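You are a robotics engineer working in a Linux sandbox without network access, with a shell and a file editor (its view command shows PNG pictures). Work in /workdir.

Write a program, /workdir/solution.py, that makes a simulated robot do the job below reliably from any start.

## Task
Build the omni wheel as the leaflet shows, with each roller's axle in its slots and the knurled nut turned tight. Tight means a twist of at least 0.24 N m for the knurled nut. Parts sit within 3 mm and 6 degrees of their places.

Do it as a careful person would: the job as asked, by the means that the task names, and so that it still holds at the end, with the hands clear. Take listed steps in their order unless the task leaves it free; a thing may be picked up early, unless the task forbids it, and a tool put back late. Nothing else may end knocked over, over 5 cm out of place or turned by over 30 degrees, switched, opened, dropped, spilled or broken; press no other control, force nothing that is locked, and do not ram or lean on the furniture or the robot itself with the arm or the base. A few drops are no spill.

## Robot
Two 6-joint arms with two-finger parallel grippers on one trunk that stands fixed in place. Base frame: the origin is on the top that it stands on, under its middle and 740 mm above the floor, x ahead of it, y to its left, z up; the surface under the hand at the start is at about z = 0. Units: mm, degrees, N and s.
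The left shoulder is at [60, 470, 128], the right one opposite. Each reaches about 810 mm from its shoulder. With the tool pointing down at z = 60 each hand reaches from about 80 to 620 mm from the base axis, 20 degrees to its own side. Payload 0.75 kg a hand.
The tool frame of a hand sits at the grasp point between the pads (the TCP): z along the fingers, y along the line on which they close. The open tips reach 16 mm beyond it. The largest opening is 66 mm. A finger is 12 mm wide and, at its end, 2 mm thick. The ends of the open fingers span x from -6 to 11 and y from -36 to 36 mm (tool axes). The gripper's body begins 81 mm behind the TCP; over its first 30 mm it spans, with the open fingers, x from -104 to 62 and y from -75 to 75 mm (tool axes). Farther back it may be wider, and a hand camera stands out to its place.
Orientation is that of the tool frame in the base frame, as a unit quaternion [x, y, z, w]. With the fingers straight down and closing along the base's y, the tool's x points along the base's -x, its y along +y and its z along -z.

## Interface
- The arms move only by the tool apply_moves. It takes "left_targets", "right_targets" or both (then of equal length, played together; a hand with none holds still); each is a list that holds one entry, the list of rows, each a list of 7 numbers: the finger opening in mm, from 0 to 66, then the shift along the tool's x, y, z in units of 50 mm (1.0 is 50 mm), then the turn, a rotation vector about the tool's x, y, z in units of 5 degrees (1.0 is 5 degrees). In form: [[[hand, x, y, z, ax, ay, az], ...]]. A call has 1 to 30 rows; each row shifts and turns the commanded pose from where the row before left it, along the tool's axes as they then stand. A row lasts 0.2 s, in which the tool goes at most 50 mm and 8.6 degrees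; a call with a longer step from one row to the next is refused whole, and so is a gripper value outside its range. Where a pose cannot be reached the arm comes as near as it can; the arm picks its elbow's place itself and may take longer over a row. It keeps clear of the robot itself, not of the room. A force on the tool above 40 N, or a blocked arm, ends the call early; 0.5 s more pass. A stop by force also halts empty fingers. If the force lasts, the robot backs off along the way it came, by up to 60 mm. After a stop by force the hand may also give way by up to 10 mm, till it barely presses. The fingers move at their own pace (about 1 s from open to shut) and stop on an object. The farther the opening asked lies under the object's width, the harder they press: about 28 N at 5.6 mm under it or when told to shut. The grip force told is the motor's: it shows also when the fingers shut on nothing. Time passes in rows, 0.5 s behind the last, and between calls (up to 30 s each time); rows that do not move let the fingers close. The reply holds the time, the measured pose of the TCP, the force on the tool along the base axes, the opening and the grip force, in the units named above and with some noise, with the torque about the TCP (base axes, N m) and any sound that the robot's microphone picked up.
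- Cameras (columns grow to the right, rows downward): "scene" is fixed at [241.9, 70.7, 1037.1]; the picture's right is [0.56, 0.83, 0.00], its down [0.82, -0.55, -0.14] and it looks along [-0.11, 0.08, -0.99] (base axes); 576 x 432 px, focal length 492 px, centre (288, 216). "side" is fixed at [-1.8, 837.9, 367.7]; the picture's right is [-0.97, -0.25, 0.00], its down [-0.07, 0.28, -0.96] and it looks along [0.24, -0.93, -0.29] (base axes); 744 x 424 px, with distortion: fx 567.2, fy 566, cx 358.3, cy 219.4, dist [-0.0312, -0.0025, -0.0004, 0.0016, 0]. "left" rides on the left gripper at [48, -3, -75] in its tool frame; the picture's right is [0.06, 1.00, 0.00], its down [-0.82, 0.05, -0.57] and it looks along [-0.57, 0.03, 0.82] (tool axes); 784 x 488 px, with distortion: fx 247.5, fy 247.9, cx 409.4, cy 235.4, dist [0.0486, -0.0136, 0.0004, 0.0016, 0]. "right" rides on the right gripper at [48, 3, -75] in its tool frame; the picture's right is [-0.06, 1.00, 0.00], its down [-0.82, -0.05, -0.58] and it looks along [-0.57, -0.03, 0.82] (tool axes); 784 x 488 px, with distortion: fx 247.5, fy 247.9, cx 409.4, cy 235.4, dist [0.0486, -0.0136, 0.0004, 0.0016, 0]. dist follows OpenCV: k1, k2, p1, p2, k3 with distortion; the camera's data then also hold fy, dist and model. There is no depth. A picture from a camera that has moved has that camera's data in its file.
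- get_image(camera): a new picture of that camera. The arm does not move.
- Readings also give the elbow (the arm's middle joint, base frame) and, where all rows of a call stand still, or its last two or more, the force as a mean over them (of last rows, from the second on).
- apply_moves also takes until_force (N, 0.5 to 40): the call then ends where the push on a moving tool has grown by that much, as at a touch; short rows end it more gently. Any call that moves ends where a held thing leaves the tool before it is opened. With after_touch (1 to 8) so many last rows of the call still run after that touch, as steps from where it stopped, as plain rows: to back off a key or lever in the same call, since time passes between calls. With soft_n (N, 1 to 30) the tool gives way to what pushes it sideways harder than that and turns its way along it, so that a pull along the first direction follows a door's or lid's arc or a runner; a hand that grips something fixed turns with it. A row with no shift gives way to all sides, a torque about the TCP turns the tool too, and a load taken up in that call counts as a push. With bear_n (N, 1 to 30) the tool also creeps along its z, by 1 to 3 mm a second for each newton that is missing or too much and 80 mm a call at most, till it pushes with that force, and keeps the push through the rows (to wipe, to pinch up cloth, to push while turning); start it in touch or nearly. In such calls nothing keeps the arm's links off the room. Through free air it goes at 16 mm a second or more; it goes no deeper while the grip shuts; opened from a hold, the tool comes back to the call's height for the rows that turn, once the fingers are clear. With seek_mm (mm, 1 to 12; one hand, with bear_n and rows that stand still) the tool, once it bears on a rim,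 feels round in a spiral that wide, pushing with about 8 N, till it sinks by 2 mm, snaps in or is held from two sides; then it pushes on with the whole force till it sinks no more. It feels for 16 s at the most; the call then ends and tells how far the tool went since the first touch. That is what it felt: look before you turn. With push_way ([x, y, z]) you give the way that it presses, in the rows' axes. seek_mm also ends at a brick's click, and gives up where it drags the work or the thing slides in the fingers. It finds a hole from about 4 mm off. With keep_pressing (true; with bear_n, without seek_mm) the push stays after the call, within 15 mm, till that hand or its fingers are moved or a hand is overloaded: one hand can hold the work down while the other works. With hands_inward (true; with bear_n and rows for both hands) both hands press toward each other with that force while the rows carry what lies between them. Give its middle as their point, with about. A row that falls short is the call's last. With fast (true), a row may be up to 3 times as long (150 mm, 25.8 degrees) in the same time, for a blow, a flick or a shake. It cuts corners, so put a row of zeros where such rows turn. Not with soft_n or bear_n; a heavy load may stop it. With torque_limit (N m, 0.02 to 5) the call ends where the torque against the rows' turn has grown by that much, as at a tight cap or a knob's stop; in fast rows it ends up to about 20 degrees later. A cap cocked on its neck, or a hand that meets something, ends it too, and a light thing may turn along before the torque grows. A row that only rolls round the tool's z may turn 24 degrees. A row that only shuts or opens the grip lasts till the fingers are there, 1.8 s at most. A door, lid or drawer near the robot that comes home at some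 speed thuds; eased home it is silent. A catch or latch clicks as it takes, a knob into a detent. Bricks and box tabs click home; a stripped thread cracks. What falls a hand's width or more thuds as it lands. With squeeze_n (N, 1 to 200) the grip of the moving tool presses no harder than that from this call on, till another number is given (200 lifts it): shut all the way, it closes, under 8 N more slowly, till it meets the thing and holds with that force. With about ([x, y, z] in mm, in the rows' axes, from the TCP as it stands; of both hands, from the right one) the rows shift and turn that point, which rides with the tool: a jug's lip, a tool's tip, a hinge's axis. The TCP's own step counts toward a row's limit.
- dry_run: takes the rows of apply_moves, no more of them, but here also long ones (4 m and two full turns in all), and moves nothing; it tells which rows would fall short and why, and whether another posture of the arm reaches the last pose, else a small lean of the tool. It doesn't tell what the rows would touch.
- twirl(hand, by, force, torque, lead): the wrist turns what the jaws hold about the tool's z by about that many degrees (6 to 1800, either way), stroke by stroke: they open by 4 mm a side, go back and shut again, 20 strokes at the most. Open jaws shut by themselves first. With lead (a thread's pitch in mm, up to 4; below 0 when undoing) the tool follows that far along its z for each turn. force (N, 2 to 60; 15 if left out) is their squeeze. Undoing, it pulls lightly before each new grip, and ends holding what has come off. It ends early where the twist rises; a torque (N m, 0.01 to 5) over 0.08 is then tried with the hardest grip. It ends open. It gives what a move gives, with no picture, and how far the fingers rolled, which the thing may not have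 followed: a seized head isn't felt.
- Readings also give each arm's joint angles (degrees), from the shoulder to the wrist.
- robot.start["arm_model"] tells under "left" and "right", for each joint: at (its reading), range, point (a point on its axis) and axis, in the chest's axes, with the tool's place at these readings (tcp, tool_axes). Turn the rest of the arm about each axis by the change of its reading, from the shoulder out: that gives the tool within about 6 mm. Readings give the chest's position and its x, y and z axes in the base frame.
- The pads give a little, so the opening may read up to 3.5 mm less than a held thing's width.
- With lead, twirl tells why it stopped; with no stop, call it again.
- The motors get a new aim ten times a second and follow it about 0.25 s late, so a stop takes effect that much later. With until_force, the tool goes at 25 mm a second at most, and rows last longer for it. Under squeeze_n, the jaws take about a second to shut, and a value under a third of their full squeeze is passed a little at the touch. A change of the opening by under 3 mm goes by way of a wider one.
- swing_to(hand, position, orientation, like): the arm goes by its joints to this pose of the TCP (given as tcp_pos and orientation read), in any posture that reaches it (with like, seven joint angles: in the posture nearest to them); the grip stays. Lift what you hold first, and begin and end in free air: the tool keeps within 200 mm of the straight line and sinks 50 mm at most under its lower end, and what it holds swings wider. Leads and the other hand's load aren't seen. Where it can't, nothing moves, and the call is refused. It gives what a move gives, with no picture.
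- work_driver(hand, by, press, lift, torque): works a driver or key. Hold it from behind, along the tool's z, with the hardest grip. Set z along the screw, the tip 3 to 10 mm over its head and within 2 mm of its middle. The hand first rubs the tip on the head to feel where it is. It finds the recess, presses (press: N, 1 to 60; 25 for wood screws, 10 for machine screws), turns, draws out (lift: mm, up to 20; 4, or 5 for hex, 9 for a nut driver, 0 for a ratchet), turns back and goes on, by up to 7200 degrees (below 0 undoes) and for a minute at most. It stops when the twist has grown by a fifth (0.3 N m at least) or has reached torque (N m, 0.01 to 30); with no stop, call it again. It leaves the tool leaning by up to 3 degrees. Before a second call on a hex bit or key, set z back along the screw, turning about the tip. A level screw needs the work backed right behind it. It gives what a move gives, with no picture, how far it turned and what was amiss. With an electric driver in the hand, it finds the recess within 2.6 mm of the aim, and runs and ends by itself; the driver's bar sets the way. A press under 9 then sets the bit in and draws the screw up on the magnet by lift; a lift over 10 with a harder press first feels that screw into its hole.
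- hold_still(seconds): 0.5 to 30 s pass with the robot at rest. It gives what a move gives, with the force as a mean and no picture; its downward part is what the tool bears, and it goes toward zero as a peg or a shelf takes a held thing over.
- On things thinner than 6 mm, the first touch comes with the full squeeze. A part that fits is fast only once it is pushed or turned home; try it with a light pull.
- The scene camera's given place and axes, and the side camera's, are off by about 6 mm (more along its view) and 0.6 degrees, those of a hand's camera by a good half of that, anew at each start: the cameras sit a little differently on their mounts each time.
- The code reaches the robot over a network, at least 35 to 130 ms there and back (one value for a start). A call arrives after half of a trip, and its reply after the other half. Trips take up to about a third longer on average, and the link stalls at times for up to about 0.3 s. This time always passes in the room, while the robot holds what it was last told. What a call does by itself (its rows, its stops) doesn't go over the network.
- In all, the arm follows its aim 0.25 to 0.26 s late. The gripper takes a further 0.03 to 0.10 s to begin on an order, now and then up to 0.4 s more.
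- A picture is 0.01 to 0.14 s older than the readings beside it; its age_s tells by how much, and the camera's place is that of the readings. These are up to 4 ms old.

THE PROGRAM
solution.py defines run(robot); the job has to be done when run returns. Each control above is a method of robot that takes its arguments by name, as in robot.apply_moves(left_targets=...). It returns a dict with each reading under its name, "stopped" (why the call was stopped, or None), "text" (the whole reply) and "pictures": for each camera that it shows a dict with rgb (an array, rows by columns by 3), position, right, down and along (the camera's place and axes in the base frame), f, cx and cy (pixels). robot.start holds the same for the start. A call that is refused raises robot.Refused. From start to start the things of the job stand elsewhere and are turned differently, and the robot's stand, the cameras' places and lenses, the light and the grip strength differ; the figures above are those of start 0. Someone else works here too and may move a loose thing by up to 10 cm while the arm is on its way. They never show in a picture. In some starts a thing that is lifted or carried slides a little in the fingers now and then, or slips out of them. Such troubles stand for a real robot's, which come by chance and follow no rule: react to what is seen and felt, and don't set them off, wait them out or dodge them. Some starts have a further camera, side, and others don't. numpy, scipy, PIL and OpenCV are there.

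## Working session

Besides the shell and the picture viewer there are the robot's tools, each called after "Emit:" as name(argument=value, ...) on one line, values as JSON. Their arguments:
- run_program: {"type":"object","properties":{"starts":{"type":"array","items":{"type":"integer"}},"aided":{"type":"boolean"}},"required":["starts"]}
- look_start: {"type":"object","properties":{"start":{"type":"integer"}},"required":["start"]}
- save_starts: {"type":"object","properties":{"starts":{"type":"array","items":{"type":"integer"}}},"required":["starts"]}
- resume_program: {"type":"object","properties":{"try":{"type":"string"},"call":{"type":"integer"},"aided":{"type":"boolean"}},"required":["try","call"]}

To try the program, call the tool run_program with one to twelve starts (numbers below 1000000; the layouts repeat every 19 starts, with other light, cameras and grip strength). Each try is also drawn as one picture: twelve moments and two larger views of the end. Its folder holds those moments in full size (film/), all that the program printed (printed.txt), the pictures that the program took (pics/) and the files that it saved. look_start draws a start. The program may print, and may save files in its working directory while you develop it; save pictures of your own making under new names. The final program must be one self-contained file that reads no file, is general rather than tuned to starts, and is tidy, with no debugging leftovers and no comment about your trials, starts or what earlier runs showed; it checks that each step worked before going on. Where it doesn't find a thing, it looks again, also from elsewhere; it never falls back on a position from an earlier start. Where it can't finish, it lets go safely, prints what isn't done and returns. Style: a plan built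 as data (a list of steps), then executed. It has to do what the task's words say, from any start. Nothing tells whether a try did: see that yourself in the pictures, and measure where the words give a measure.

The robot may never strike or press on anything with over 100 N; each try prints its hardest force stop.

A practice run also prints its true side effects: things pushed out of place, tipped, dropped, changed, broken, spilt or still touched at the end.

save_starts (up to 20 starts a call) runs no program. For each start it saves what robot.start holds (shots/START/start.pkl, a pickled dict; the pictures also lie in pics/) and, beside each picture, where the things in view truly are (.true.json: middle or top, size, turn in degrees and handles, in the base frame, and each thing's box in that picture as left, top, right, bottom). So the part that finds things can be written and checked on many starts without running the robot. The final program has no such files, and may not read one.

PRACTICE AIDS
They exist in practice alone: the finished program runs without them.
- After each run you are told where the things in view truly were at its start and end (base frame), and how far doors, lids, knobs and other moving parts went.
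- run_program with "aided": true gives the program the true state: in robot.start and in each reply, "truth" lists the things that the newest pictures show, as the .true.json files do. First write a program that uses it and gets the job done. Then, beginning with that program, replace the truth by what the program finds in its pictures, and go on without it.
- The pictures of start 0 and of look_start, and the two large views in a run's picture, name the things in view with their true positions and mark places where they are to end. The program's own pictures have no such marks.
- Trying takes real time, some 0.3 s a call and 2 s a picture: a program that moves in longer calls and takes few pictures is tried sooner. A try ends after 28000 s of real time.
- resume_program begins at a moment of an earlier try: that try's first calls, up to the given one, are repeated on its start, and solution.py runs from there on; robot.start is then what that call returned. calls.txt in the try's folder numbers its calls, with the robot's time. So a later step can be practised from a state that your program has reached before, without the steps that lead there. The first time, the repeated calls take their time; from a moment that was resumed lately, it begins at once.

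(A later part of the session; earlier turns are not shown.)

View /workdir/v/a.png

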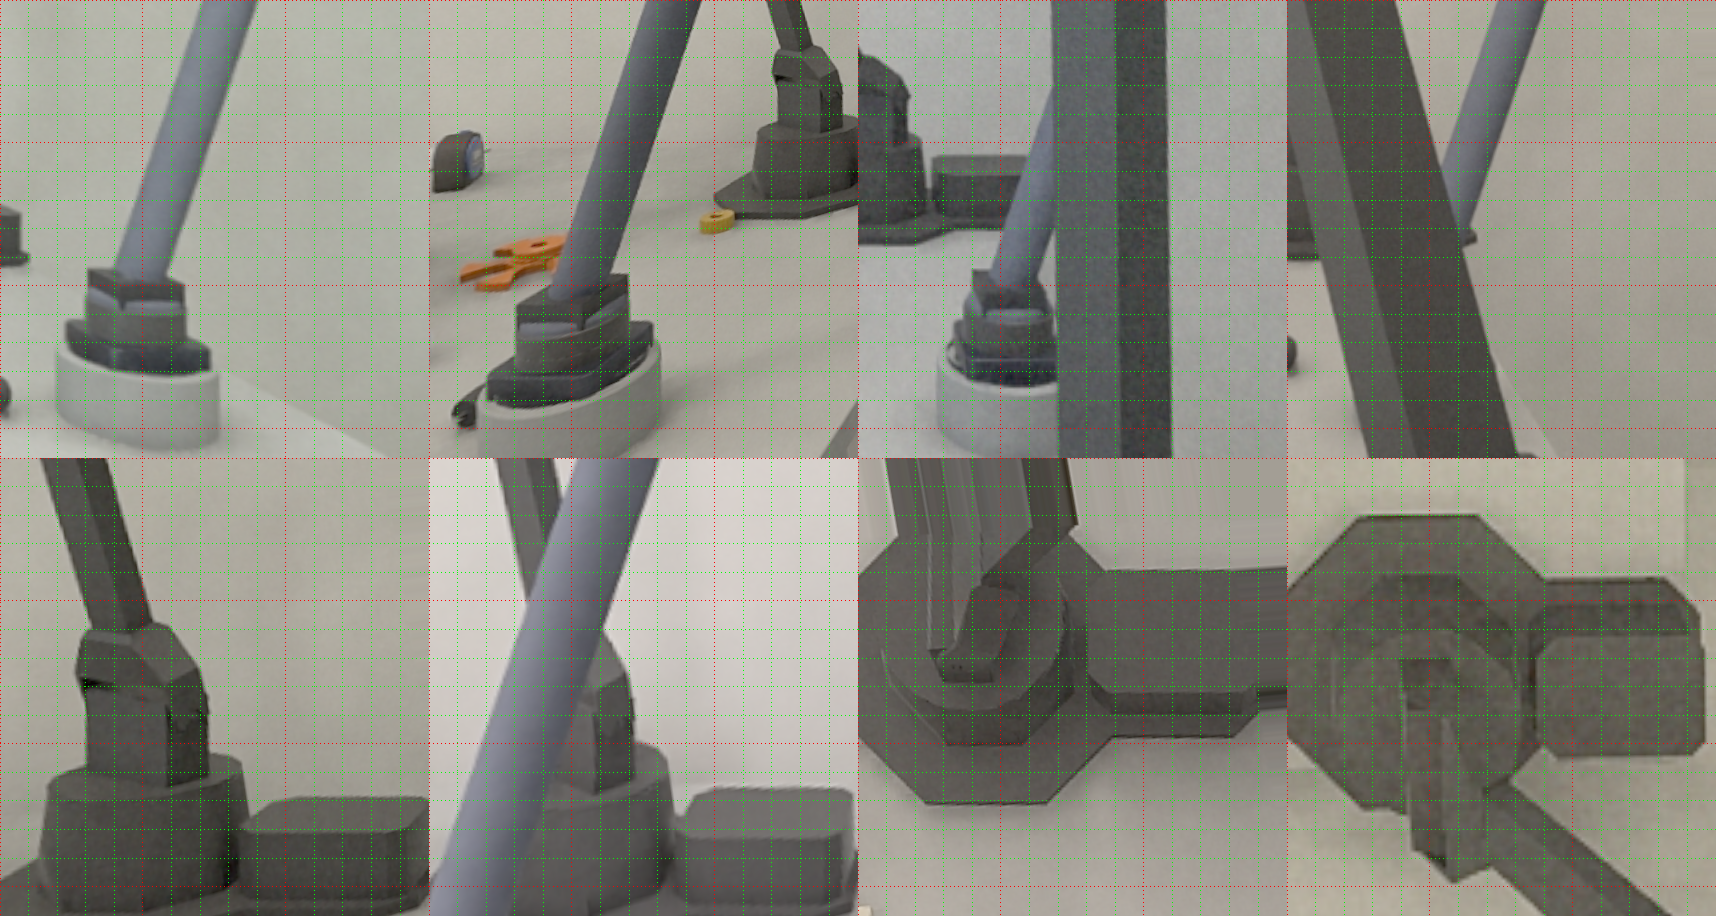

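```bash
cd /workdir && ls -la . src dev && cat build.py
```

```text
.:
total 76
drwxr-xr-x  9 agent agent  4096 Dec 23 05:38 .
drwxr-xr-x 22 root  root   4096 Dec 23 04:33 ..
-rw-r--r--  1 agent agent   397 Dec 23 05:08 build.py
drwxr-xr-x  2 agent agent  4096 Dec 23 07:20 dev
drwxr-xr-x  2 agent agent  4096 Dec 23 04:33 pics
drwxr-xr-x 45 agent agent  4096 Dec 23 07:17 runs
drwxr-xr-x 21 agent agent  4096 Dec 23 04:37 shots
-rw-r--r--  1 agent agent 30091 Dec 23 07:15 solution.py
drwxr-xr-x  2 agent agent  4096 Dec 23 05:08 src
drwxr-xr-x  3 agent agent  4096 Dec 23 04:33 start0
drwxr-xr-x  2 agent agent  4096 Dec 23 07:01 v

dev:
total 356
drwxr-xr-x 2 agent agent   4096 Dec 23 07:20 .
drwxr-xr-x 9 agent agent   4096 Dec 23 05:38 ..
-rw-r--r-- 1 agent agent    367 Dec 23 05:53 an10.py
-rw-r--r-- 1 agent agent   1118 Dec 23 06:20 an15.py
-rw-r--r-- 1 agent agent   1151 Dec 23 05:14 an6.py
-rw-r--r-- 1 agent agent   2000 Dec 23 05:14 an6b.py
-rw-r--r-- 1 agent agent   1264 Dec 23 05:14 an6c.py
-rw-r--r-- 1 agent agent    274 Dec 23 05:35 an6d.py
-rw-r--r-- 1 agent agent    489 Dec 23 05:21 an7.py
-rw-r--r-- 1 agent agent    340 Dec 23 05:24 an8.py
-rw-r--r-- 1 agent agent    395 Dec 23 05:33 an9.py
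-rw-r--r-- 1 agent agent   3440 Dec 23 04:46 base.py
-rw-r--r-- 1 agent agent 121123 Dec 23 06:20 d15.pkl
-rw-r--r-- 1 agent agent   3636 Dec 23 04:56 fing.py
-rw-r--r-- 1 agent agent   2534 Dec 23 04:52 fit_lower.py
-rw-r--r-- 1 agent agent   1583 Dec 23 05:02 fit_roller.py
-rw-r--r-- 1 agent agent   1368 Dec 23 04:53 fit_upper.py
-rw-r--r-- 1 agent agent   1145 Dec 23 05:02 hand.py
-rw-r--r-- 1 agent agent   1214 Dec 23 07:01 hand2.py
-rw-r--r-- 1 agent agent    534 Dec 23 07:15 lay.py
-rw-r--r-- 1 agent agent    787 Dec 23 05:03 leaf.py
-rw-r--r-- 1 agent agent  26263 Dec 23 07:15 lib.py
-rw-r--r-- 1 agent agent   2962 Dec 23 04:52 lower.pkl
-rw-r--r-- 1 agent agent    938 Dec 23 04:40 mont.py
-rw-r--r-- 1 agent agent  44358 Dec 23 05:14 out6.pkl
-rw-r--r-- 1 agent agent   1060 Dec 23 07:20 pole.py
-rw-r--r-- 1 agent agent   2176 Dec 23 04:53 rect.py
-rw-r--r-- 1 agent agent   1503 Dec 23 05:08 t_calib.py
-rw-r--r-- 1 agent agent   2701 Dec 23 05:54 t_common.py
-rw-r--r-- 1 agent agent   1127 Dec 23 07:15 t_data.py
-rw-r--r-- 1 agent agent    823 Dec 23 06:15 t_kp.py
-rw-r--r-- 1 agent agent   1459 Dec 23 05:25 t_land.py
-rw-r--r-- 1 agent agent   2304 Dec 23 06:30 t_nut.py
-rw-r--r-- 1 agent agent   2112 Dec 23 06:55 t_nut2.py
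-rw-r--r-- 1 agent agent   4035 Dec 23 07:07 t_nut3.py
-rw-r--r-- 1 agent agent   2599 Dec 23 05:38 t_roll.py
-rw-r--r-- 1 agent agent   1366 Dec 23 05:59 t_state.py
-rw-r--r-- 1 agent agent    994 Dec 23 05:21 t_tol.py
-rw-r--r-- 1 agent agent   3390 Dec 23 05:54 t_top.py
-rw-r--r-- 1 agent agent   1226 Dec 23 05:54 u.py
-rw-r--r-- 1 agent agent   1826 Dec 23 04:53 upper.pkl
-rw-r--r-- 1 agent agent   8338 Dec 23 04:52 vis0.py

src:
total 36
drwxr-xr-x 2 agent agent  4096 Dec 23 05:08 .
drwxr-xr-x 9 agent agent  4096 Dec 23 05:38 ..
-rw-r--r-- 1 agent agent  3998 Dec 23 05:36 a_geometry.py
-rw-r--r-- 1 agent agent 15009 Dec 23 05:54 b_vision.py
-rw-r--r-- 1 agent agent  7256 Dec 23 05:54 c_arm.py
import sys, glob
parts = sorted(glob.glob('src/*.py'))
extra = sys.argv[1:]
if extra and extra[0].startswith('upto='):
    parts = [p for p in parts if p[4] <= extra[0][5]]; extra = extra[1:]
text = ''.join(open(p).read() for p in parts + extra)
open('solution.py', 'w').write(text.rstrip('\n') + '\n')
open('dev/lib.py', 'w').write(''.join(open(p).read() for p in sorted(glob.glob('src/*.py'))))
```

```bash
cd /workdir && cat src/a_geometry.py src/b_vision.py
```

```text
"""Builds the omni wheel of the leaflet: lower hub, six rollers, upper hub, knurled nut.

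The arms' readings are some millimetres and degrees off, so every part is placed by sight:
shape models are fitted to the hand cameras' pictures, which gives each part's pose relative
to the fingers.  Lengths are in mm, angles in degrees, poses are 4 x 4 matrices.
"""
import math

import cv2
import numpy as np
from scipy.optimize import least_squares
from scipy.spatial.transform import Rotation

# ---------------------------------------------------------------------------- poses

UP = np.array([0.0, 0.0, 1.0])
DOWN = np.diag([-1.0, 1.0, -1.0])


def rx(deg):
    c, s = math.cos(math.radians(deg)), math.sin(math.radians(deg))
    return np.array([[1, 0, 0], [0, c, -s], [0, s, c]])


def ry(deg):
    c, s = math.cos(math.radians(deg)), math.sin(math.radians(deg))
    return np.array([[c, 0, s], [0, 1, 0], [-s, 0, c]])


def rz(deg):
    c, s = math.cos(math.radians(deg)), math.sin(math.radians(deg))
    return np.array([[c, -s, 0], [s, c, 0], [0, 0, 1]])


def pose(turn=None, place=(0, 0, 0)):
    T = np.eye(4)
    if turn is not None:
        T[:3, :3] = turn
    T[:3, 3] = place
    return T


def shift(x=0.0, y=0.0, z=0.0):
    return pose(None, (x, y, z))


def inv(T):
    return pose(T[:3, :3].T, -T[:3, :3].T @ T[:3, 3])


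def carry(T, points):
    return np.asarray(points) @ T[:3, :3].T + T[:3, 3]


def from_six(v):
    """Pose from a shift and a rotation vector."""
    return pose(Rotation.from_rotvec(v[3:6], degrees=True).as_matrix(), v[:3])


def to_six(T):
    return np.r_[T[:3, 3], Rotation.from_matrix(T[:3, :3]).as_rotvec(degrees=True)]


def norm(v):
    return float(np.linalg.norm(v))


def wrap(deg, period=360.0):
    return (deg + period / 2) % period - period / 2


def heading(T):
    return math.degrees(math.atan2(T[1, 0], T[0, 0]))


def tilt(T):
    return math.degrees(math.acos(min(1.0, abs(T[2, 2]))))


def flat(T, z=0.0):
    """The pose laid level at height z."""
    return pose(rz(heading(T)), (T[0, 3], T[1, 3], z))


def apart(A, B):
    """Distance between two poses as seen from above."""
    return norm(A[:2, 3] - B[:2, 3])


def ramp(values, low, high):
    return np.clip((values - low) / (high - low), 0, 1).astype(np.float32)


# ---------------------------------------------------------------------------- kinematics

SIGN = {"left": -1.0, "right": 1.0}
UPPER_ARM, ELBOW_CRANK = math.hypot(60, 300), math.degrees(math.atan2(60, 300))
FOREARM, HAND = 300.0, 199.8
JOINT_LOW = np.array([-165.0, -100.0, 24.0, -70.0, 14.0, -168.0])
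JOINT_HIGH = np.array([165.0, 66.0, 173.0, 70.0, 122.0, 168.0])


def shoulder(side):
    return np.array([60.0, -470.0 * SIGN[side], 128.0])


def chain(side, q):
    """Elbow, wrist and tool pose for six joint angles."""
    s = SIGN[side]
    swing = rz(s * q[0])
    elbow = shoulder(side) + swing @ ry(q[1] + ELBOW_CRANK)[:, 2] * UPPER_ARM
    fore = swing @ ry(q[1] + q[2])
    wrist = elbow + fore[:, 2] * FOREARM
    turn = fore @ rz(s * q[3]) @ ry(q[4]) @ rz(s * q[5])
    return elbow, wrist, pose(turn, wrist + turn[:, 2] * HAND)


def forward(side, q):
    return chain(side, q)[2]


def inverse(side, T):
    """Joint angles (elbow up) for a tool pose; beyond reach the arm comes out stretched."""
    s = SIGN[side]
    w = T[:3, 3] - T[:3, 2] * HAND - shoulder(side)
    swing = math.degrees(math.atan2(w[1], w[0]))
    c = float(np.clip((w @ w - UPPER_ARM ** 2 - FOREARM ** 2) / (2 * UPPER_ARM * FOREARM), -1, 1))
    bend = math.acos(c)
    lean = math.atan2(math.hypot(w[0], w[1]), w[2]) - math.atan2(FOREARM * math.sin(bend), UPPER_ARM + FOREARM * c)
    lift, elbow = math.degrees(lean) - ELBOW_CRANK, math.degrees(bend) + ELBOW_CRANK
    M = (rz(swing) @ ry(lift + elbow)).T @ T[:3, :3]
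    wrist = np.degrees([s * math.atan2(M[1, 2], M[0, 2]), math.acos(np.clip(M[2, 2], -1, 1)),
                        s * math.atan2(M[2, 1], -M[2, 0])])
    return np.r_[s * swing, lift, elbow, wrist]


# ---------------------------------------------------------------------------- pictures

def sample(image, uv):
    uv = np.asarray(uv, np.float32)
    return cv2.remap(image, uv[..., 0], uv[..., 1], cv2.INTER_LINEAR, borderMode=cv2.BORDER_REPLICATE)


def opened(mask, size):
    return cv2.morphologyEx(mask.astype(np.uint8), cv2.MORPH_OPEN, np.ones((size, size), np.uint8))


class Picture:
    """A picture with its lens, its camera's pose and a map for each colour of the job."""

    def __init__(self, data, camera=None):
        self.image = data["rgb"].astype(np.float32)
        self.size = np.array(self.image.shape[1::-1])
        self.focal = np.array([data["f"], data.get("fy", data["f"])])
        self.centre = np.array([data["cx"], data["cy"]])
        self.lens = np.array(data.get("dist", np.zeros(5)), float)
        if camera is None:
            axes = np.array([data["right"], data["down"], data["along"]]).T
            camera = pose(Rotation.from_matrix(axes).as_matrix(), data["position"])
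        self.camera = camera
        self.hidden = np.zeros(self.image.shape[:2], np.uint8)
        smooth = cv2.GaussianBlur(self.image, (0, 0), 0.7)
        pixels = smooth[::4, ::4].reshape(-1, 3)
        level = pixels.mean(1)
        grey = (level > 0.55 * np.percentile(level, 90)) & (np.ptp(pixels, axis=1) < 0.3 * level)
        balanced = smooth / np.median(pixels[grey] if grey.any() else pixels + 1, 0)
        red, green, blue = np.log(balanced + 0.05).transpose(2, 0, 1)
        self.light = balanced.max(2)
        colour = ramp(np.abs(blue - red), 0.2, 0.5)
        warm, yellow = ramp(red - blue, 0.25, 0.75), ramp((green - blue) - 1.15 * (red - green), -0.1, 0.2)
        self.maps = {"blue": ramp(blue - red, 0.08, 0.38), "orange": warm * (1 - yellow), "yellow": warm * yellow,
                     "black": ramp(self.light, 0.68, 0.48) * (1 - colour)}
        self.blackness = (-2.0 * np.log(self.light + 0.05) - colour).astype(np.float32)

    def pixel(self, points):
        """Pixels of points given in the camera's frame."""
        depth = np.maximum(points[..., 2], 1.0)
        x, y = points[..., 0] / depth, points[..., 1] / depth
        r2 = x * x + y * y
        k1, k2, p1, p2, k3 = self.lens
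        r = np.minimum(r2, 4.0)
        gain = 1 + r * (k1 + r * (k2 + r * k3))
        return np.stack([x * gain + 2 * p1 * x * y + p2 * (r2 + 2 * x * x),
                         y * gain + 2 * p2 * x * y + p1 * (r2 + 2 * y * y)], -1) * self.focal + self.centre

    def project(self, points):
        """Pixels of points in the room, and whether each lies in the picture."""
        local = carry(inv(self.camera), points)
        uv = self.pixel(local)
        return uv, (uv >= 0).all(-1) & (uv <= self.size - 1).all(-1) & (local[..., 2] > 5)

    def on_level(self, uv, z):
        """Where the rays of pixels meet the height z."""
        K = np.array([[self.focal[0], 0, self.centre[0]], [0, self.focal[1], self.centre[1]], [0, 0, 1]])
        xy = cv2.undistortPoints(np.asarray(uv, float).reshape(-1, 1, 2), K, self.lens).reshape(-1, 2)
        rays = np.c_[xy, np.ones(len(xy))] @ self.camera[:3, :3].T
        eye = self.camera[:3, 3]
        return eye + rays * ((z - eye[2]) / np.minimum(rays[:, 2:], -1e-3))

    def hide(self, shape, T, margin=1):
        """Leaves out of all fits what the shape covers at the pose T."""
        self.hidden |= cv2.dilate(shape.mask(self, inv(self.camera) @ T), np.ones((2 * margin + 1,) * 2, np.uint8))


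# ---------------------------------------------------------------------------- shapes

class Loft:
    """A solid spanned by rings of equally many corners, each running counter-clockwise."""

    def __init__(self, rings):
        self.corners = V = np.asarray(rings, float)
        W = np.roll(V, -1, 1)
        self.normals = np.cross(W[1:] - V[:-1], V[1:] - W[:-1])
        self.middles = (V[1:] + V[:-1] + W[1:] + W[:-1]) / 4
        self.caps = [-np.cross(V[0], W[0]).sum(0), np.cross(V[-1], W[-1]).sum(0)]

    def moved(self, T):
        return Loft(carry(T, self.corners))

    def facing(self, eye):
        return np.einsum("ijk,ijk->ij", self.normals, eye - self.middles) > 0

    def rim(self, eye):
        """Both ends of the edges that part faces turned to the eye from faces turned away."""
        V, front = self.corners, self.facing(eye)
        count = V.shape[1]
        caps = [np.full(count, normal @ (eye - V[i, 0]) > 0) for normal, i in zip(self.caps, (0, -1))]
        bands = np.vstack([caps[0], front, caps[1]])
        i, j = np.nonzero(bands[1:] != bands[:-1])
        k, m = np.nonzero(front != np.roll(front, 1, 1))
        a, b = np.vstack([V[i, j], V[k + 1, m]]), np.vstack([V[i, (j + 1) % count], V[k, m]])
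        keep = np.r_[bands[1:][i, j], front[k, m]][:, None]
        return np.where(keep, a, b), np.where(keep, b, a)

    def paint(self, picture, T, mask):
        uv = np.round(np.clip(picture.pixel(carry(T, self.corners)), -3000, 3000) * 16).astype(np.int32)
        nxt = np.roll(uv, -1, 1)
        for quad in np.stack([uv[:-1], nxt[:-1], nxt[1:], uv[1:]], 2)[self.facing(inv(T)[:3, 3])]:
            cv2.fillConvexPoly(mask, quad, 1, cv2.LINE_8, 4)
        for cap in (uv[0], uv[-1]):
            cv2.fillPoly(mask, [cap], 1, cv2.LINE_8, 4)


def ring(xy, z):
    return np.c_[xy, np.full(len(xy), z)]


def prism(xy, low, high):
    return Loft([ring(xy, low), ring(xy, high)])


def circle(radius, count=36, start=0.0):
    angles = np.radians(start + np.arange(count) * 360.0 / count)
    return radius * np.c_[np.cos(angles), np.sin(angles)]


def star(half_gap):
    """Outline of a hub from one side of the gap that opens along +x."""
    half = np.array(half_gap, float)
    start = math.asin(half[-1, 1] / HUB_RADIUS)
    angles = np.linspace(start, math.pi / 3 - start, 6)
    sector = np.vstack([half[::-1] * [1, -1], half, HUB_RADIUS * np.c_[np.cos(angles), np.sin(angles)]])
    return np.vstack([sector @ rz(60 * k)[:2, :2].T for k in range(6)])


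class Shape:
    """The solids whose outline is fitted, further ones that only hide it, and its colour."""

    def __init__(self, colour, solids, others=()):
        self.colour, self.solids, self.others = colour, list(solids), list(others)

    def mask(self, picture, T):
        """Pixels covered by the shape at the pose T in the camera's frame."""
        mask = np.zeros(picture.size[::-1], np.uint8)
        for solid in self.solids + self.others:
            solid.paint(picture, T, mask)
        return mask


HUB_RADIUS, HUB_TOP, BOLT_TOP = 61.0, 15.0, 46.0
SLOT_RADIUS, AXLE_HEIGHT = 52.0, 12.0
ROLLER_RADIUS, BOSS_RADIUS, BOSS_TOP, NUT_RADIUS, NUT_HEIGHT = 11.5, 22.0, 19.5, 17.0, 15.0
GAP = [(25.0, 8.52), (38.5, 15.83)]
SLOT = [(49.6, 15.83), (49.6, 22.7), (54.4, 22.7), (54.4, 15.83)]
ALONG_X = pose(np.array([[0.0, 0, 1], [1, 0, 0], [0, 1, 0]]))

LOWER_HUB = Shape("blue", [prism(star(GAP), 0, 10), prism(star(GAP + SLOT), 10, 14.6)],
                  [prism(circle(14, 6, 30), 14, 23), prism(circle(6.3, 16), 23, BOLT_TOP)])
UPPER_HUB = Shape("orange", [prism(star(GAP), 0, 8.0), prism(circle(BOSS_RADIUS, 48), 8.0, 18.8)])
NUT = Shape("yellow", [prism(circle(NUT_RADIUS, 48), 0, NUT_HEIGHT)])
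ROLLER = Shape("black", [Loft([ring(circle(ROLLER_RADIUS - 1.8 * t * t, 40), 15 * t)
                               for t in np.linspace(-1, 1, 7)]).moved(ALONG_X)],
               [prism(circle(2.4, 12), -22, 22).moved(ALONG_X)])
TIP = 16.0


def slot(k):
    """Where the k-th roller belongs, in the lower hub's frame."""
    return pose(rz(60 * k)) @ pose(rz(90), (SLOT_RADIUS, 0, AXLE_HEIGHT))


def with_rollers(shape, slots, z=0.0):
    """The shape, whose underside lies z above the lower hub's, as hidden by the rollers in these slots."""
    body = Loft([ring(circle(radius, 12), x) for x, radius in ((-16, 10.6), (0, 12.5), (16, 10.6))])
    seats = [shift(z=-z) @ slot(k) @ ALONG_X for k in slots]
    return Shape(shape.colour, shape.solids, shape.others + [body.moved(T) for T in seats])


def fingers(opening):
    """The fingers in the tool's frame; only their ends have a true outline."""
    tip = TIP, [(-1.93, 0), (8, 0), (8, 1.67), (-1.93, 1.67)]
    middle = -20, [(-14.7, 3.46), (12, 3.46), (15.22, 17.24), (-6.7, 17.24)]
    root = -52, [(-28, 4), (17, 4), (22, 34), (-28, 34)]
    carriage = [(-36, 14), (21.5, 14), (21.5, 44), (-36, 44)]

    def lofts(*sections):
        return [Loft([ring((np.array(xy) + [0, opening / 2])[::side] * [1, side], z) for z, xy in sections])
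                for side in (1, -1)]

    return Shape("black", lofts(middle, tip), lofts(root, middle) + lofts((-68, carriage), (-36, carriage)))


# ---------------------------------------------------------------------------- fitting shapes to pictures

def outline(picture, T, shape, spacing=2.5):
    """Points of the shape's visible outline, with their pixels and outward directions."""
    a, b = (np.vstack(part) for part in zip(*(solid.rim(inv(T)[:3, 3]) for solid in shape.solids)))
    length = np.linalg.norm(picture.pixel(carry(T, a)) - picture.pixel(carry(T, b)), axis=1)
    ends = np.cumsum(np.minimum(length, 150.0))
    marks = np.arange(spacing / 2, ends[-1], spacing)
    edge = np.searchsorted(ends, marks)
    points = b[edge] + (a - b)[edge] * ((ends[edge] - marks) / np.minimum(length[edge], 150.0))[:, None]
    uv = picture.pixel(carry(T, points))
    along = picture.pixel(carry(T, points + 0.01 * (b - a)[edge])) - uv
    out = along[:, ::-1] * [-1, 1] / (np.linalg.norm(along, axis=1, keepdims=True) + 1e-12)

    def covered(mask, distance):
        at = np.clip(np.round(uv + distance * out).astype(int), 0, picture.size - 1)
        return mask[at[:, 1], at[:, 0]] > 0

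    own = shape.mask(picture, T)
    keep = (uv > 4).all(1) & (uv < picture.size - 5).all(1) & ~covered(own, 1.8) & ~covered(own, 3.5)
    keep &= ~(covered(picture.hidden, -2.5) | covered(picture.hidden, 0) | covered(picture.hidden, 2.5))
    return points[keep], uv[keep], out[keep]


def find_edges(picture, colour, uv, out, reach):
    """How far along each direction the colour ends, and whether it was seen to end."""
    steps = np.arange(-reach - 3, reach + 3.01, 0.5)
    grid = uv[:, None] + steps[None, :, None] * out[:, None]
    across = (out[:, ::-1] * [-1, 1])[:, None]
    rgb = sum(sample(picture.image, grid + k * across) for k in (-1, 0, 1)) / 3
    slope = np.pad(np.linalg.norm(rgb[:, 2:] - rgb[:, :-2], axis=2), ((0, 0), (1, 1)))
    inside = sample(picture.maps[colour], grid)
    level = sample(picture.blackness, grid) if colour == "black" else inside
    drop = np.pad(np.minimum(level[:, :-8] - level[:, 8:], 1) * (inside[:, :-8] > 0.45), ((0, 0), (4, 4)))
    peak = (slope >= np.roll(slope, 1, 1)) & (slope > np.roll(slope, -1, 1)) & (drop > 0.4)
    score = peak * drop * np.sqrt(np.minimum(slope, 25)) * np.exp(-0.5 * (steps / (0.8 * reach)) ** 2)
    rows, best = np.arange(len(uv)), score.argmax(1).clip(1, len(steps) - 2)
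    before, top, after = (slope[rows, best + k] for k in (-1, 0, 1))
    return steps[best] + 0.25 * (before - after) / np.minimum(before - 2 * top + after, -1e-6), score[rows, best] > 0


class Fit:
    """A shape's pose in the room; how many outline points agree, what share they are, how sure the pose is."""

    def __init__(self, T, count=0, share=0.0, spread=None):
        self.pose, self.count, self.share = T, count, share
        self.spread = np.full(6, np.inf) if spread is None else spread

    def good(self, count, share):
        return self.count >= count and self.share >= share


def fit_shape(picture, shape, guess, doubt, reaches=(10, 7, 4, 3, 2), prior=None):
    """Moves the shape from the guess till its outline lies on the picture's edges.

    doubt: how far the shape may lie from the prior (else the guess), along and about its own axes.
    """
    T = inv(picture.camera) @ guess
    anchor = inv(inv(picture.camera) @ (guess if prior is None else prior))
    stiffness = 1 / np.asarray(doubt, float) ** 2
    for reach in reaches:
        points, uv, out = outline(picture, T, shape)
        total = len(points)
        if total < 8:
            return Fit(guess)
        offset, seen = find_edges(picture, shape.colour, uv, out, reach)
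        if seen.sum() < 8:
            return Fit(guess)
        points, edges, out = points[seen], (uv + out * offset[:, None])[seen], out[seen]
        noise = max(reach / 5, 0.4)
        for _ in range(4):
            uv = picture.pixel(carry(T, points))
            miss = ((edges - uv) * out).sum(1)
            J = np.stack([((picture.pixel(carry(T @ probe, points)) - uv) * out).sum(1) for probe in PROBES], 1) * 100
            weight = 1 / (noise * (1 + (miss / (1.5 * noise)) ** 2)) ** 2
            H = J.T @ (J * weight[:, None]) + np.diag(stiffness)
            T = T @ from_six(np.linalg.solve(H, J.T @ (weight * miss) - stiffness * to_six(anchor @ T)))
    count = int((np.abs(miss) < 0.9).sum())
    return Fit(picture.camera @ T, count, count / total, np.sqrt(np.diag(np.linalg.inv(H))))


PROBES = [from_six(0.01 * axis) for axis in np.eye(6)]


def best_guess(picture, shape, guess, others):
    """Of the poses `others`, all near the guess, the one whose outline best parts the colour from the rest."""
    points, _, out = outline(picture, inv(picture.camera) @ guess, shape, 4.0)
    if not len(points):
        return guess
    uv = picture.project(np.stack([carry(T, points) for T in others]))[0]
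    colour = picture.maps[shape.colour]
    return others[int((sample(colour, uv - 2.5 * out) - sample(colour, uv + 2.5 * out)).sum(1).argmax())]


def match_hub(picture, colour, z, middle, reach, blind=None):
    """Level pose and score (1 at best) of the hub outline that fits the colour best within reach of middle."""
    cell, half = 2.0, 35
    span = np.arange(-half - int(reach / cell), half + int(reach / cell) + 1) * cell
    x, y = np.meshgrid(middle[0] + span, middle[1] + span)
    floor = np.stack([x, y, np.full_like(x, z)], -1)
    uv, seen = picture.project(floor)
    if blind is not None:
        seen &= ~blind(floor)
    top = sample(picture.maps[colour], uv) * seen
    rest = (1 - top) * (1 - 0.7 * sample(picture.maps["black"], uv)) * seen
    best = (-np.inf, None)
    for yaw in range(0, 60, 4):
        inner = np.zeros((2 * half + 1,) * 2, np.uint8)
        cv2.fillPoly(inner, [np.round((star(GAP) @ rz(yaw)[:2, :2].T / cell + half) * 16).astype(np.int32)], 1, 8, 4)
        outer = cv2.circle(np.zeros_like(inner), (half, half), half, 1, -1) > cv2.dilate(inner, np.ones((3, 3)))
        score = (cv2.matchTemplate((top - 0.5 * rest).astype(np.float32), inner.astype(np.float32), cv2.TM_CCORR)
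                 - cv2.matchTemplate(top.astype(np.float32), outer.astype(np.float32), cv2.TM_CCORR)) / inner.sum()
        _, value, _, (i, j) = cv2.minMaxLoc(score)
        if value > best[0]:
            best = (value, pose(rz(yaw), (x[j + half, i + half], y[j + half, i + half], 0)))
    return best[1], best[0]
```

```bash
cd /workdir && cat src/c_arm.py dev/t_common.py dev/u.py
```

```text
# ---------------------------------------------------------------------------- one arm

MOUNT = {"left": from_six([48.0, -3.1, -74.7, -28.1, -26.45, 83.6]),
         "right": from_six([48.0, 2.7, -74.0, -26.85, -28.53, 90.19])}
WIDE = 66.0
LEAD_MIDDLE = np.array([0.0, -0.8, 0.15, 0.0, -0.17, 0.0])
LEAD_PLAY = np.array([0.18, 1.15, 0.3, 0.2, 0.25, 0.2])
RESTING = np.array([0.03, 0.06, 0.05, 0.07, 0.07, 0.15])


class Setback(Exception):
    """A step did not go as meant."""


class Arm:
    """One arm with its hand camera.

    Poses given to it are true ones: the errors of the joints' readings (`offsets`) and of the
    camera's mount are learnt from pictures.  Friction holds each joint until its command leads
    it by some angle, so long moves add these angles and fine ones are corrected as they go.
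    """

    def __init__(self, robot, side):
        self.robot, self.side = robot, side
        self.mount = MOUNT[side]
        self.offsets = np.zeros(6)
        self.read(robot.start)
        self.restart()
        self.grip = min(self.opening, WIDE)

    def read(self, reply):
        """Takes the readings; the TCP's reading refines the coarser ones of the joints."""
        self.reply = reply
        self.told = pose(Rotation.from_quat(reply[self.side + "_orientation"]).as_matrix(),
                         reply[self.side + "_tcp_pos"])
        q = np.delete(np.array(reply[self.side + "_joint angles"], float), 2)
        place = forward(self.side, q)[:3, 3]
        J = np.stack([forward(self.side, q + 0.01 * e)[:3, 3] - place for e in np.eye(6)], 1) * 100
        self.q = q + np.linalg.pinv(J) @ (self.told[:3, 3] - place)
        self.opening = reply[self.side + "_opening"]
        self.force = np.array(reply[self.side + "_ft_force"], float)
        self.torque = np.array(reply[self.side + "_ft_torque"], float)

    def restart(self):
        """After a stop the robot takes the measured pose as the commanded one."""
        self.command = self.told
        self.aim = self.q.copy()

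    @property
    def pose(self):
        return forward(self.side, self.q + self.offsets)

    def joints(self, T):
        return inverse(self.side, T) - self.offsets

    def look(self):
        data = self.robot.get_image(camera=self.side)["pictures"][self.side]
        picture = Picture(data, self.pose @ self.mount)
        picture.hide(fingers(self.opening), self.pose)
        return picture

    def rows(self, aims):
        """Rows that lead the commanded pose through these joint angles."""
        rows = []
        for aim in aims:
            start = self.command
            whole = to_six(inv(start) @ forward(self.side, aim))
            parts = max(1, math.ceil(norm(whole[:3]) / 48), math.ceil(norm(whole[3:]) / 8.4))
            for k in range(1, parts + 1):
                T = start @ from_six(whole * k / parts)
                step = to_six(inv(self.command) @ T)
                rows.append([float(self.grip)] + (step[:3] / 50).tolist() + (step[3:] / 5).tolist())
                self.command = T
            self.aim = np.array(aim)
        return rows

    def play(self, rows, **options):
        """Sends rows; returns why they were stopped, if they were."""
        for i in range(0, len(rows), 30):
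            self.read(self.robot.apply_moves(**{self.side + "_targets": [rows[i:i + 30]]}, **options))
            if self.reply["stopped"]:
                self.restart()
                return self.reply["stopped"]
        return None

    def still(self, count=1):
        return [[float(self.grip)] + [0.0] * 6 for _ in range(count)]

    def set_grip(self, opening, **options):
        self.grip = opening
        return self.play(self.still(), **options)

    def follow(self, path, **options):
        """Moves through joint angles, one to a row, leading each joint by its friction."""
        path = np.vstack([self.q, path])
        lead, aims = self.aim - self.q, []
        for i in range(1, len(path)):
            ahead = path[min(i + 2, len(path) - 1)] - path[i - 1]
            resting = np.clip(lead, LEAD_MIDDLE - LEAD_PLAY, LEAD_MIDDLE + LEAD_PLAY)
            wanted = np.where(np.abs(ahead) > RESTING, LEAD_MIDDLE + np.sign(ahead) * LEAD_PLAY, resting)
            if i == 1 and np.abs(wanted - lead).max() > 0.5:
                aims += [path[0] + lead + (wanted - lead) * part for part in (0.6, 0.9)]
            lead = wanted
            aims.append(path[i] + lead)
        return self.play(self.rows(aims), **options)

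    def line(self, start, target, step):
        """Joint angles along the straight way between two poses."""
        whole = to_six(inv(start) @ target)
        count = max(1, math.ceil(norm(whole[:3]) / step), math.ceil(norm(whole[3:]) / min(step, 8.0)))
        return np.array([self.joints(start @ from_six(whole * k / count)) for k in range(1, count + 1)])

    def glide(self, target, step=40.0, **options):
        """A straight move."""
        return self.follow(self.line(self.pose, target, step), **options)

    def nudge(self, target, step=2.0, gain=1.0, **options):
        """A short slow move that leaves the joints' leads as they are; sideways it goes only by gain."""
        start = self.pose
        target = target.copy()
        target[:2, 3] = start[:2, 3] + gain * (target[:2, 3] - start[:2, 3])
        return self.play(self.rows(self.line(start, target, step) + self.aim - self.q), **options)

    def descend(self, target, heights):
        """Comes down to the target by way of these heights above it, mending the miss at each."""
        for i, height in enumerate(heights):
            stopped = self.nudge(shift(z=height) @ target, gain=0.7 if i else 1.0)
            if stopped:
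                return stopped
        return None

    def calibrate_mount(self):
        """Finds how the camera sits from the open fingers' ends."""
        picture, tool, shape = self.look(), self.pose, fingers(self.opening)
        picture.hidden[:] = 0
        picture.hide(Shape("black", shape.others), tool, 12)
        others = [tool @ pose(None, self.mount[:3, :3] @ (x, y, z)) for z in np.arange(-12, 12.1, 3)
                  for x in np.arange(-9, 9.1, 1) for y in np.arange(-9, 9.1, 1)]
        guess = best_guess(picture, shape, tool, others)
        fit = fit_shape(picture, shape, guess, (4, 4, 5, 0.3, 0.3, 0.3), (6, 4, 3, 2), tool)
        if fit.good(90, 0.7):
            self.mount = inv(fit.pose) @ picture.camera
        return fit.good(90, 0.7)

    def calibrate_joints(self, views):
        """Finds the joints' offsets from (readings, pose in the tool's frame) of one hub at rest on the table."""
        first = forward(self.side, views[-1][0] + self.offsets) @ views[-1][1]

        def misses(x):
            hub = inv(flat(first) @ from_six([x[6], x[7], 0, 0, 0, x[8]]))
            rows = [to_six(hub @ forward(self.side, q + x[:6]) @ seen) for q, seen in views]
            for row in rows:
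                row[5] = wrap(row[5], 60)
            return np.r_[(np.array(rows) / (0.3, 0.3, 0.25, 0.6, 0.6, 0.15)).ravel(), x[:6] / (1, 0.7, 0.8, 3, 2, 3.5)]

        solved = least_squares(misses, np.r_[self.offsets, 0, 0, 0])
        self.offsets = solved.x[:6]
        return float(np.abs(solved.fun[:-6]).max())


import pickle
np.set_printoptions(precision=2, suppress=True, linewidth=170)
LOG = []
def park(A): A.glide(pose(rz(SIGN[A.side]*20) @ DOWN, (280, -SIGN[A.side]*400, 230)))
def see_hub(A, shape, near, reach=60):
    pic = A.look()
    g, score = match_hub(pic, shape.colour, 14 if shape.colour == 'blue' else 8, near, reach)
    return fit_shape(pic, shape, g, (15, 15, 15, 6, 6, 6), (14, 10, 7, 4, 3, 2))
def ok(A, T):
    q = A.joints(T); return (q > JOINT_LOW).all() and (q < JOINT_HIGH).all()
def calibrate(A, c):
    s = SIGN[A.side]
    A.glide(pose(rz(s*40) @ DOWN, (220, -s*140, 170)))
    print('mount', A.calibrate_mount(), to_six(A.mount))
    rad = np.array([c[0], c[1], 0]) - shoulder(A.side) * [1, 1, 0]; az = math.degrees(math.atan2(rad[1], rad[0]))
    views = []
    for yaw, h, dx, dy in ((-90, 140, 0, -90), (-90, 140, 0, 40), (0, 150, 0, 90), (0, 150, 0, -90), (90, 140, 0, 0), (0, 80, 0, 0)):
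        T = pose(rz(az + yaw) @ DOWN, (c[0], c[1], h)) @ shift(dx, dy, 0)
        if not ok(A, T): continue
        A.glide(T); A.play(A.still())
        f = see_hub(A, with_rollers(LOWER_HUB, range(6)), c)
        if f.good(60, .6): views.append((A.q.copy(), inv(A.pose) @ f.pose))
        if views: w = A.calibrate_joints(views)
        print(f.count, round(f.share, 2), round(w, 1), A.offsets)
    return flat(forward(A.side, views[-1][0] + A.offsets) @ views[-1][1])
def see_roller(A, near):
    pic = A.look()
    best = None
    for yaw in range(0, 180, 30):
        g = pose(rz(yaw), (near[0], near[1], ROLLER_RADIUS))
        g = best_guess(pic, ROLLER, g, [shift(x, y) @ g for x in range(-20, 21, 2) for y in range(-20, 21, 2)])
        f = fit_shape(pic, ROLLER, g, (10, 10, 4, .01, 2, 30), (10, 7, 4, 3, 2))
        if best is None or f.count > best.count: best = f
    return best
def sync(A):
    T = A.told
    A.read(A.robot.swing_to(hand=A.side, position=T[:3, 3].tolist(), orientation=Rotation.from_matrix(T[:3, :3]).as_quat().tolist()))
    A.command = T; A.aim = inverse(A.side, T)
def snap(A, tag, extra=None, cam=None):
    cam = cam or A.side
    r = A.robot.get_image(camera=cam)
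    LOG.append((tag, cam, r['pictures'][cam], A.pose, A.mount, A.opening, extra, r.get('truth')))
    pickle.dump(LOG, open('log.pkl', 'wb'))
    return {t['name']: (t['centre'], t['yaw'], t['tilt']) for t in r.get('truth', []) if t['name'] in ('lower hub', 'upper hub', 'knurled nut')}
def turned(A, T, period):
    return min((T @ pose(rz(a)) for a in range(0, 360, period)), key=lambda t: abs(A.joints(t)[5]))
def news(A):
    return [l for l in A.reply['text'].split('\n') if not l.startswith(('left_', 'right_', 'chest', 't:', 'left joints', 'right joints'))], A.reply['stopped']
import sys, pickle, glob, json, time
sys.path.insert(0,'/workdir/dev')
from lib import *
np.set_printoptions(precision=2, suppress=True, linewidth=190)
def draw(pic, items, sc=2, crop=None, gamma=0.8):
    im = (255*(pic.image/255.)**gamma).astype(np.uint8)[..., ::-1].copy()
    im = cv2.resize(im, None, fx=sc, fy=sc, interpolation=cv2.INTER_CUBIC)
    cols=[(0,255,0),(0,0,255),(255,255,0),(255,0,255),(0,255,255)]
    for k,it in enumerate(items):
        shape, T = it[:2]
        p, uv, out = outline(pic, inv(pic.camera)@T, shape)
        for u in uv: cv2.circle(im, tuple(np.round(((u+.5)*sc-.5)).astype(int)), 0 if sc<3 else 1, cols[k%5], -1)
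    if crop: im = im[crop[1]*sc:crop[3]*sc, crop[0]*sc:crop[2]*sc]
    return im
def tile(ims, cols):
    h=max(i.shape[0] for i in ims); w=max(i.shape[1] for i in ims)
    ims=[np.pad(i,((0,h-i.shape[0]),(0,w-i.shape[1]),(0,0))) for i in ims]
    while len(ims)%cols: ims.append(ims[0]*0)
    return np.vstack([np.hstack(ims[i:i+cols]) for i in range(0,len(ims),cols)])
def truth(st):
    th={}
    for f in glob.glob(f'/workdir/shots/{st}/pics/*.true.json'):
        for t in json.load(open(f))['things']: th[(t['name'],tuple(t['centre']))]=t
    return list(th.values())
```

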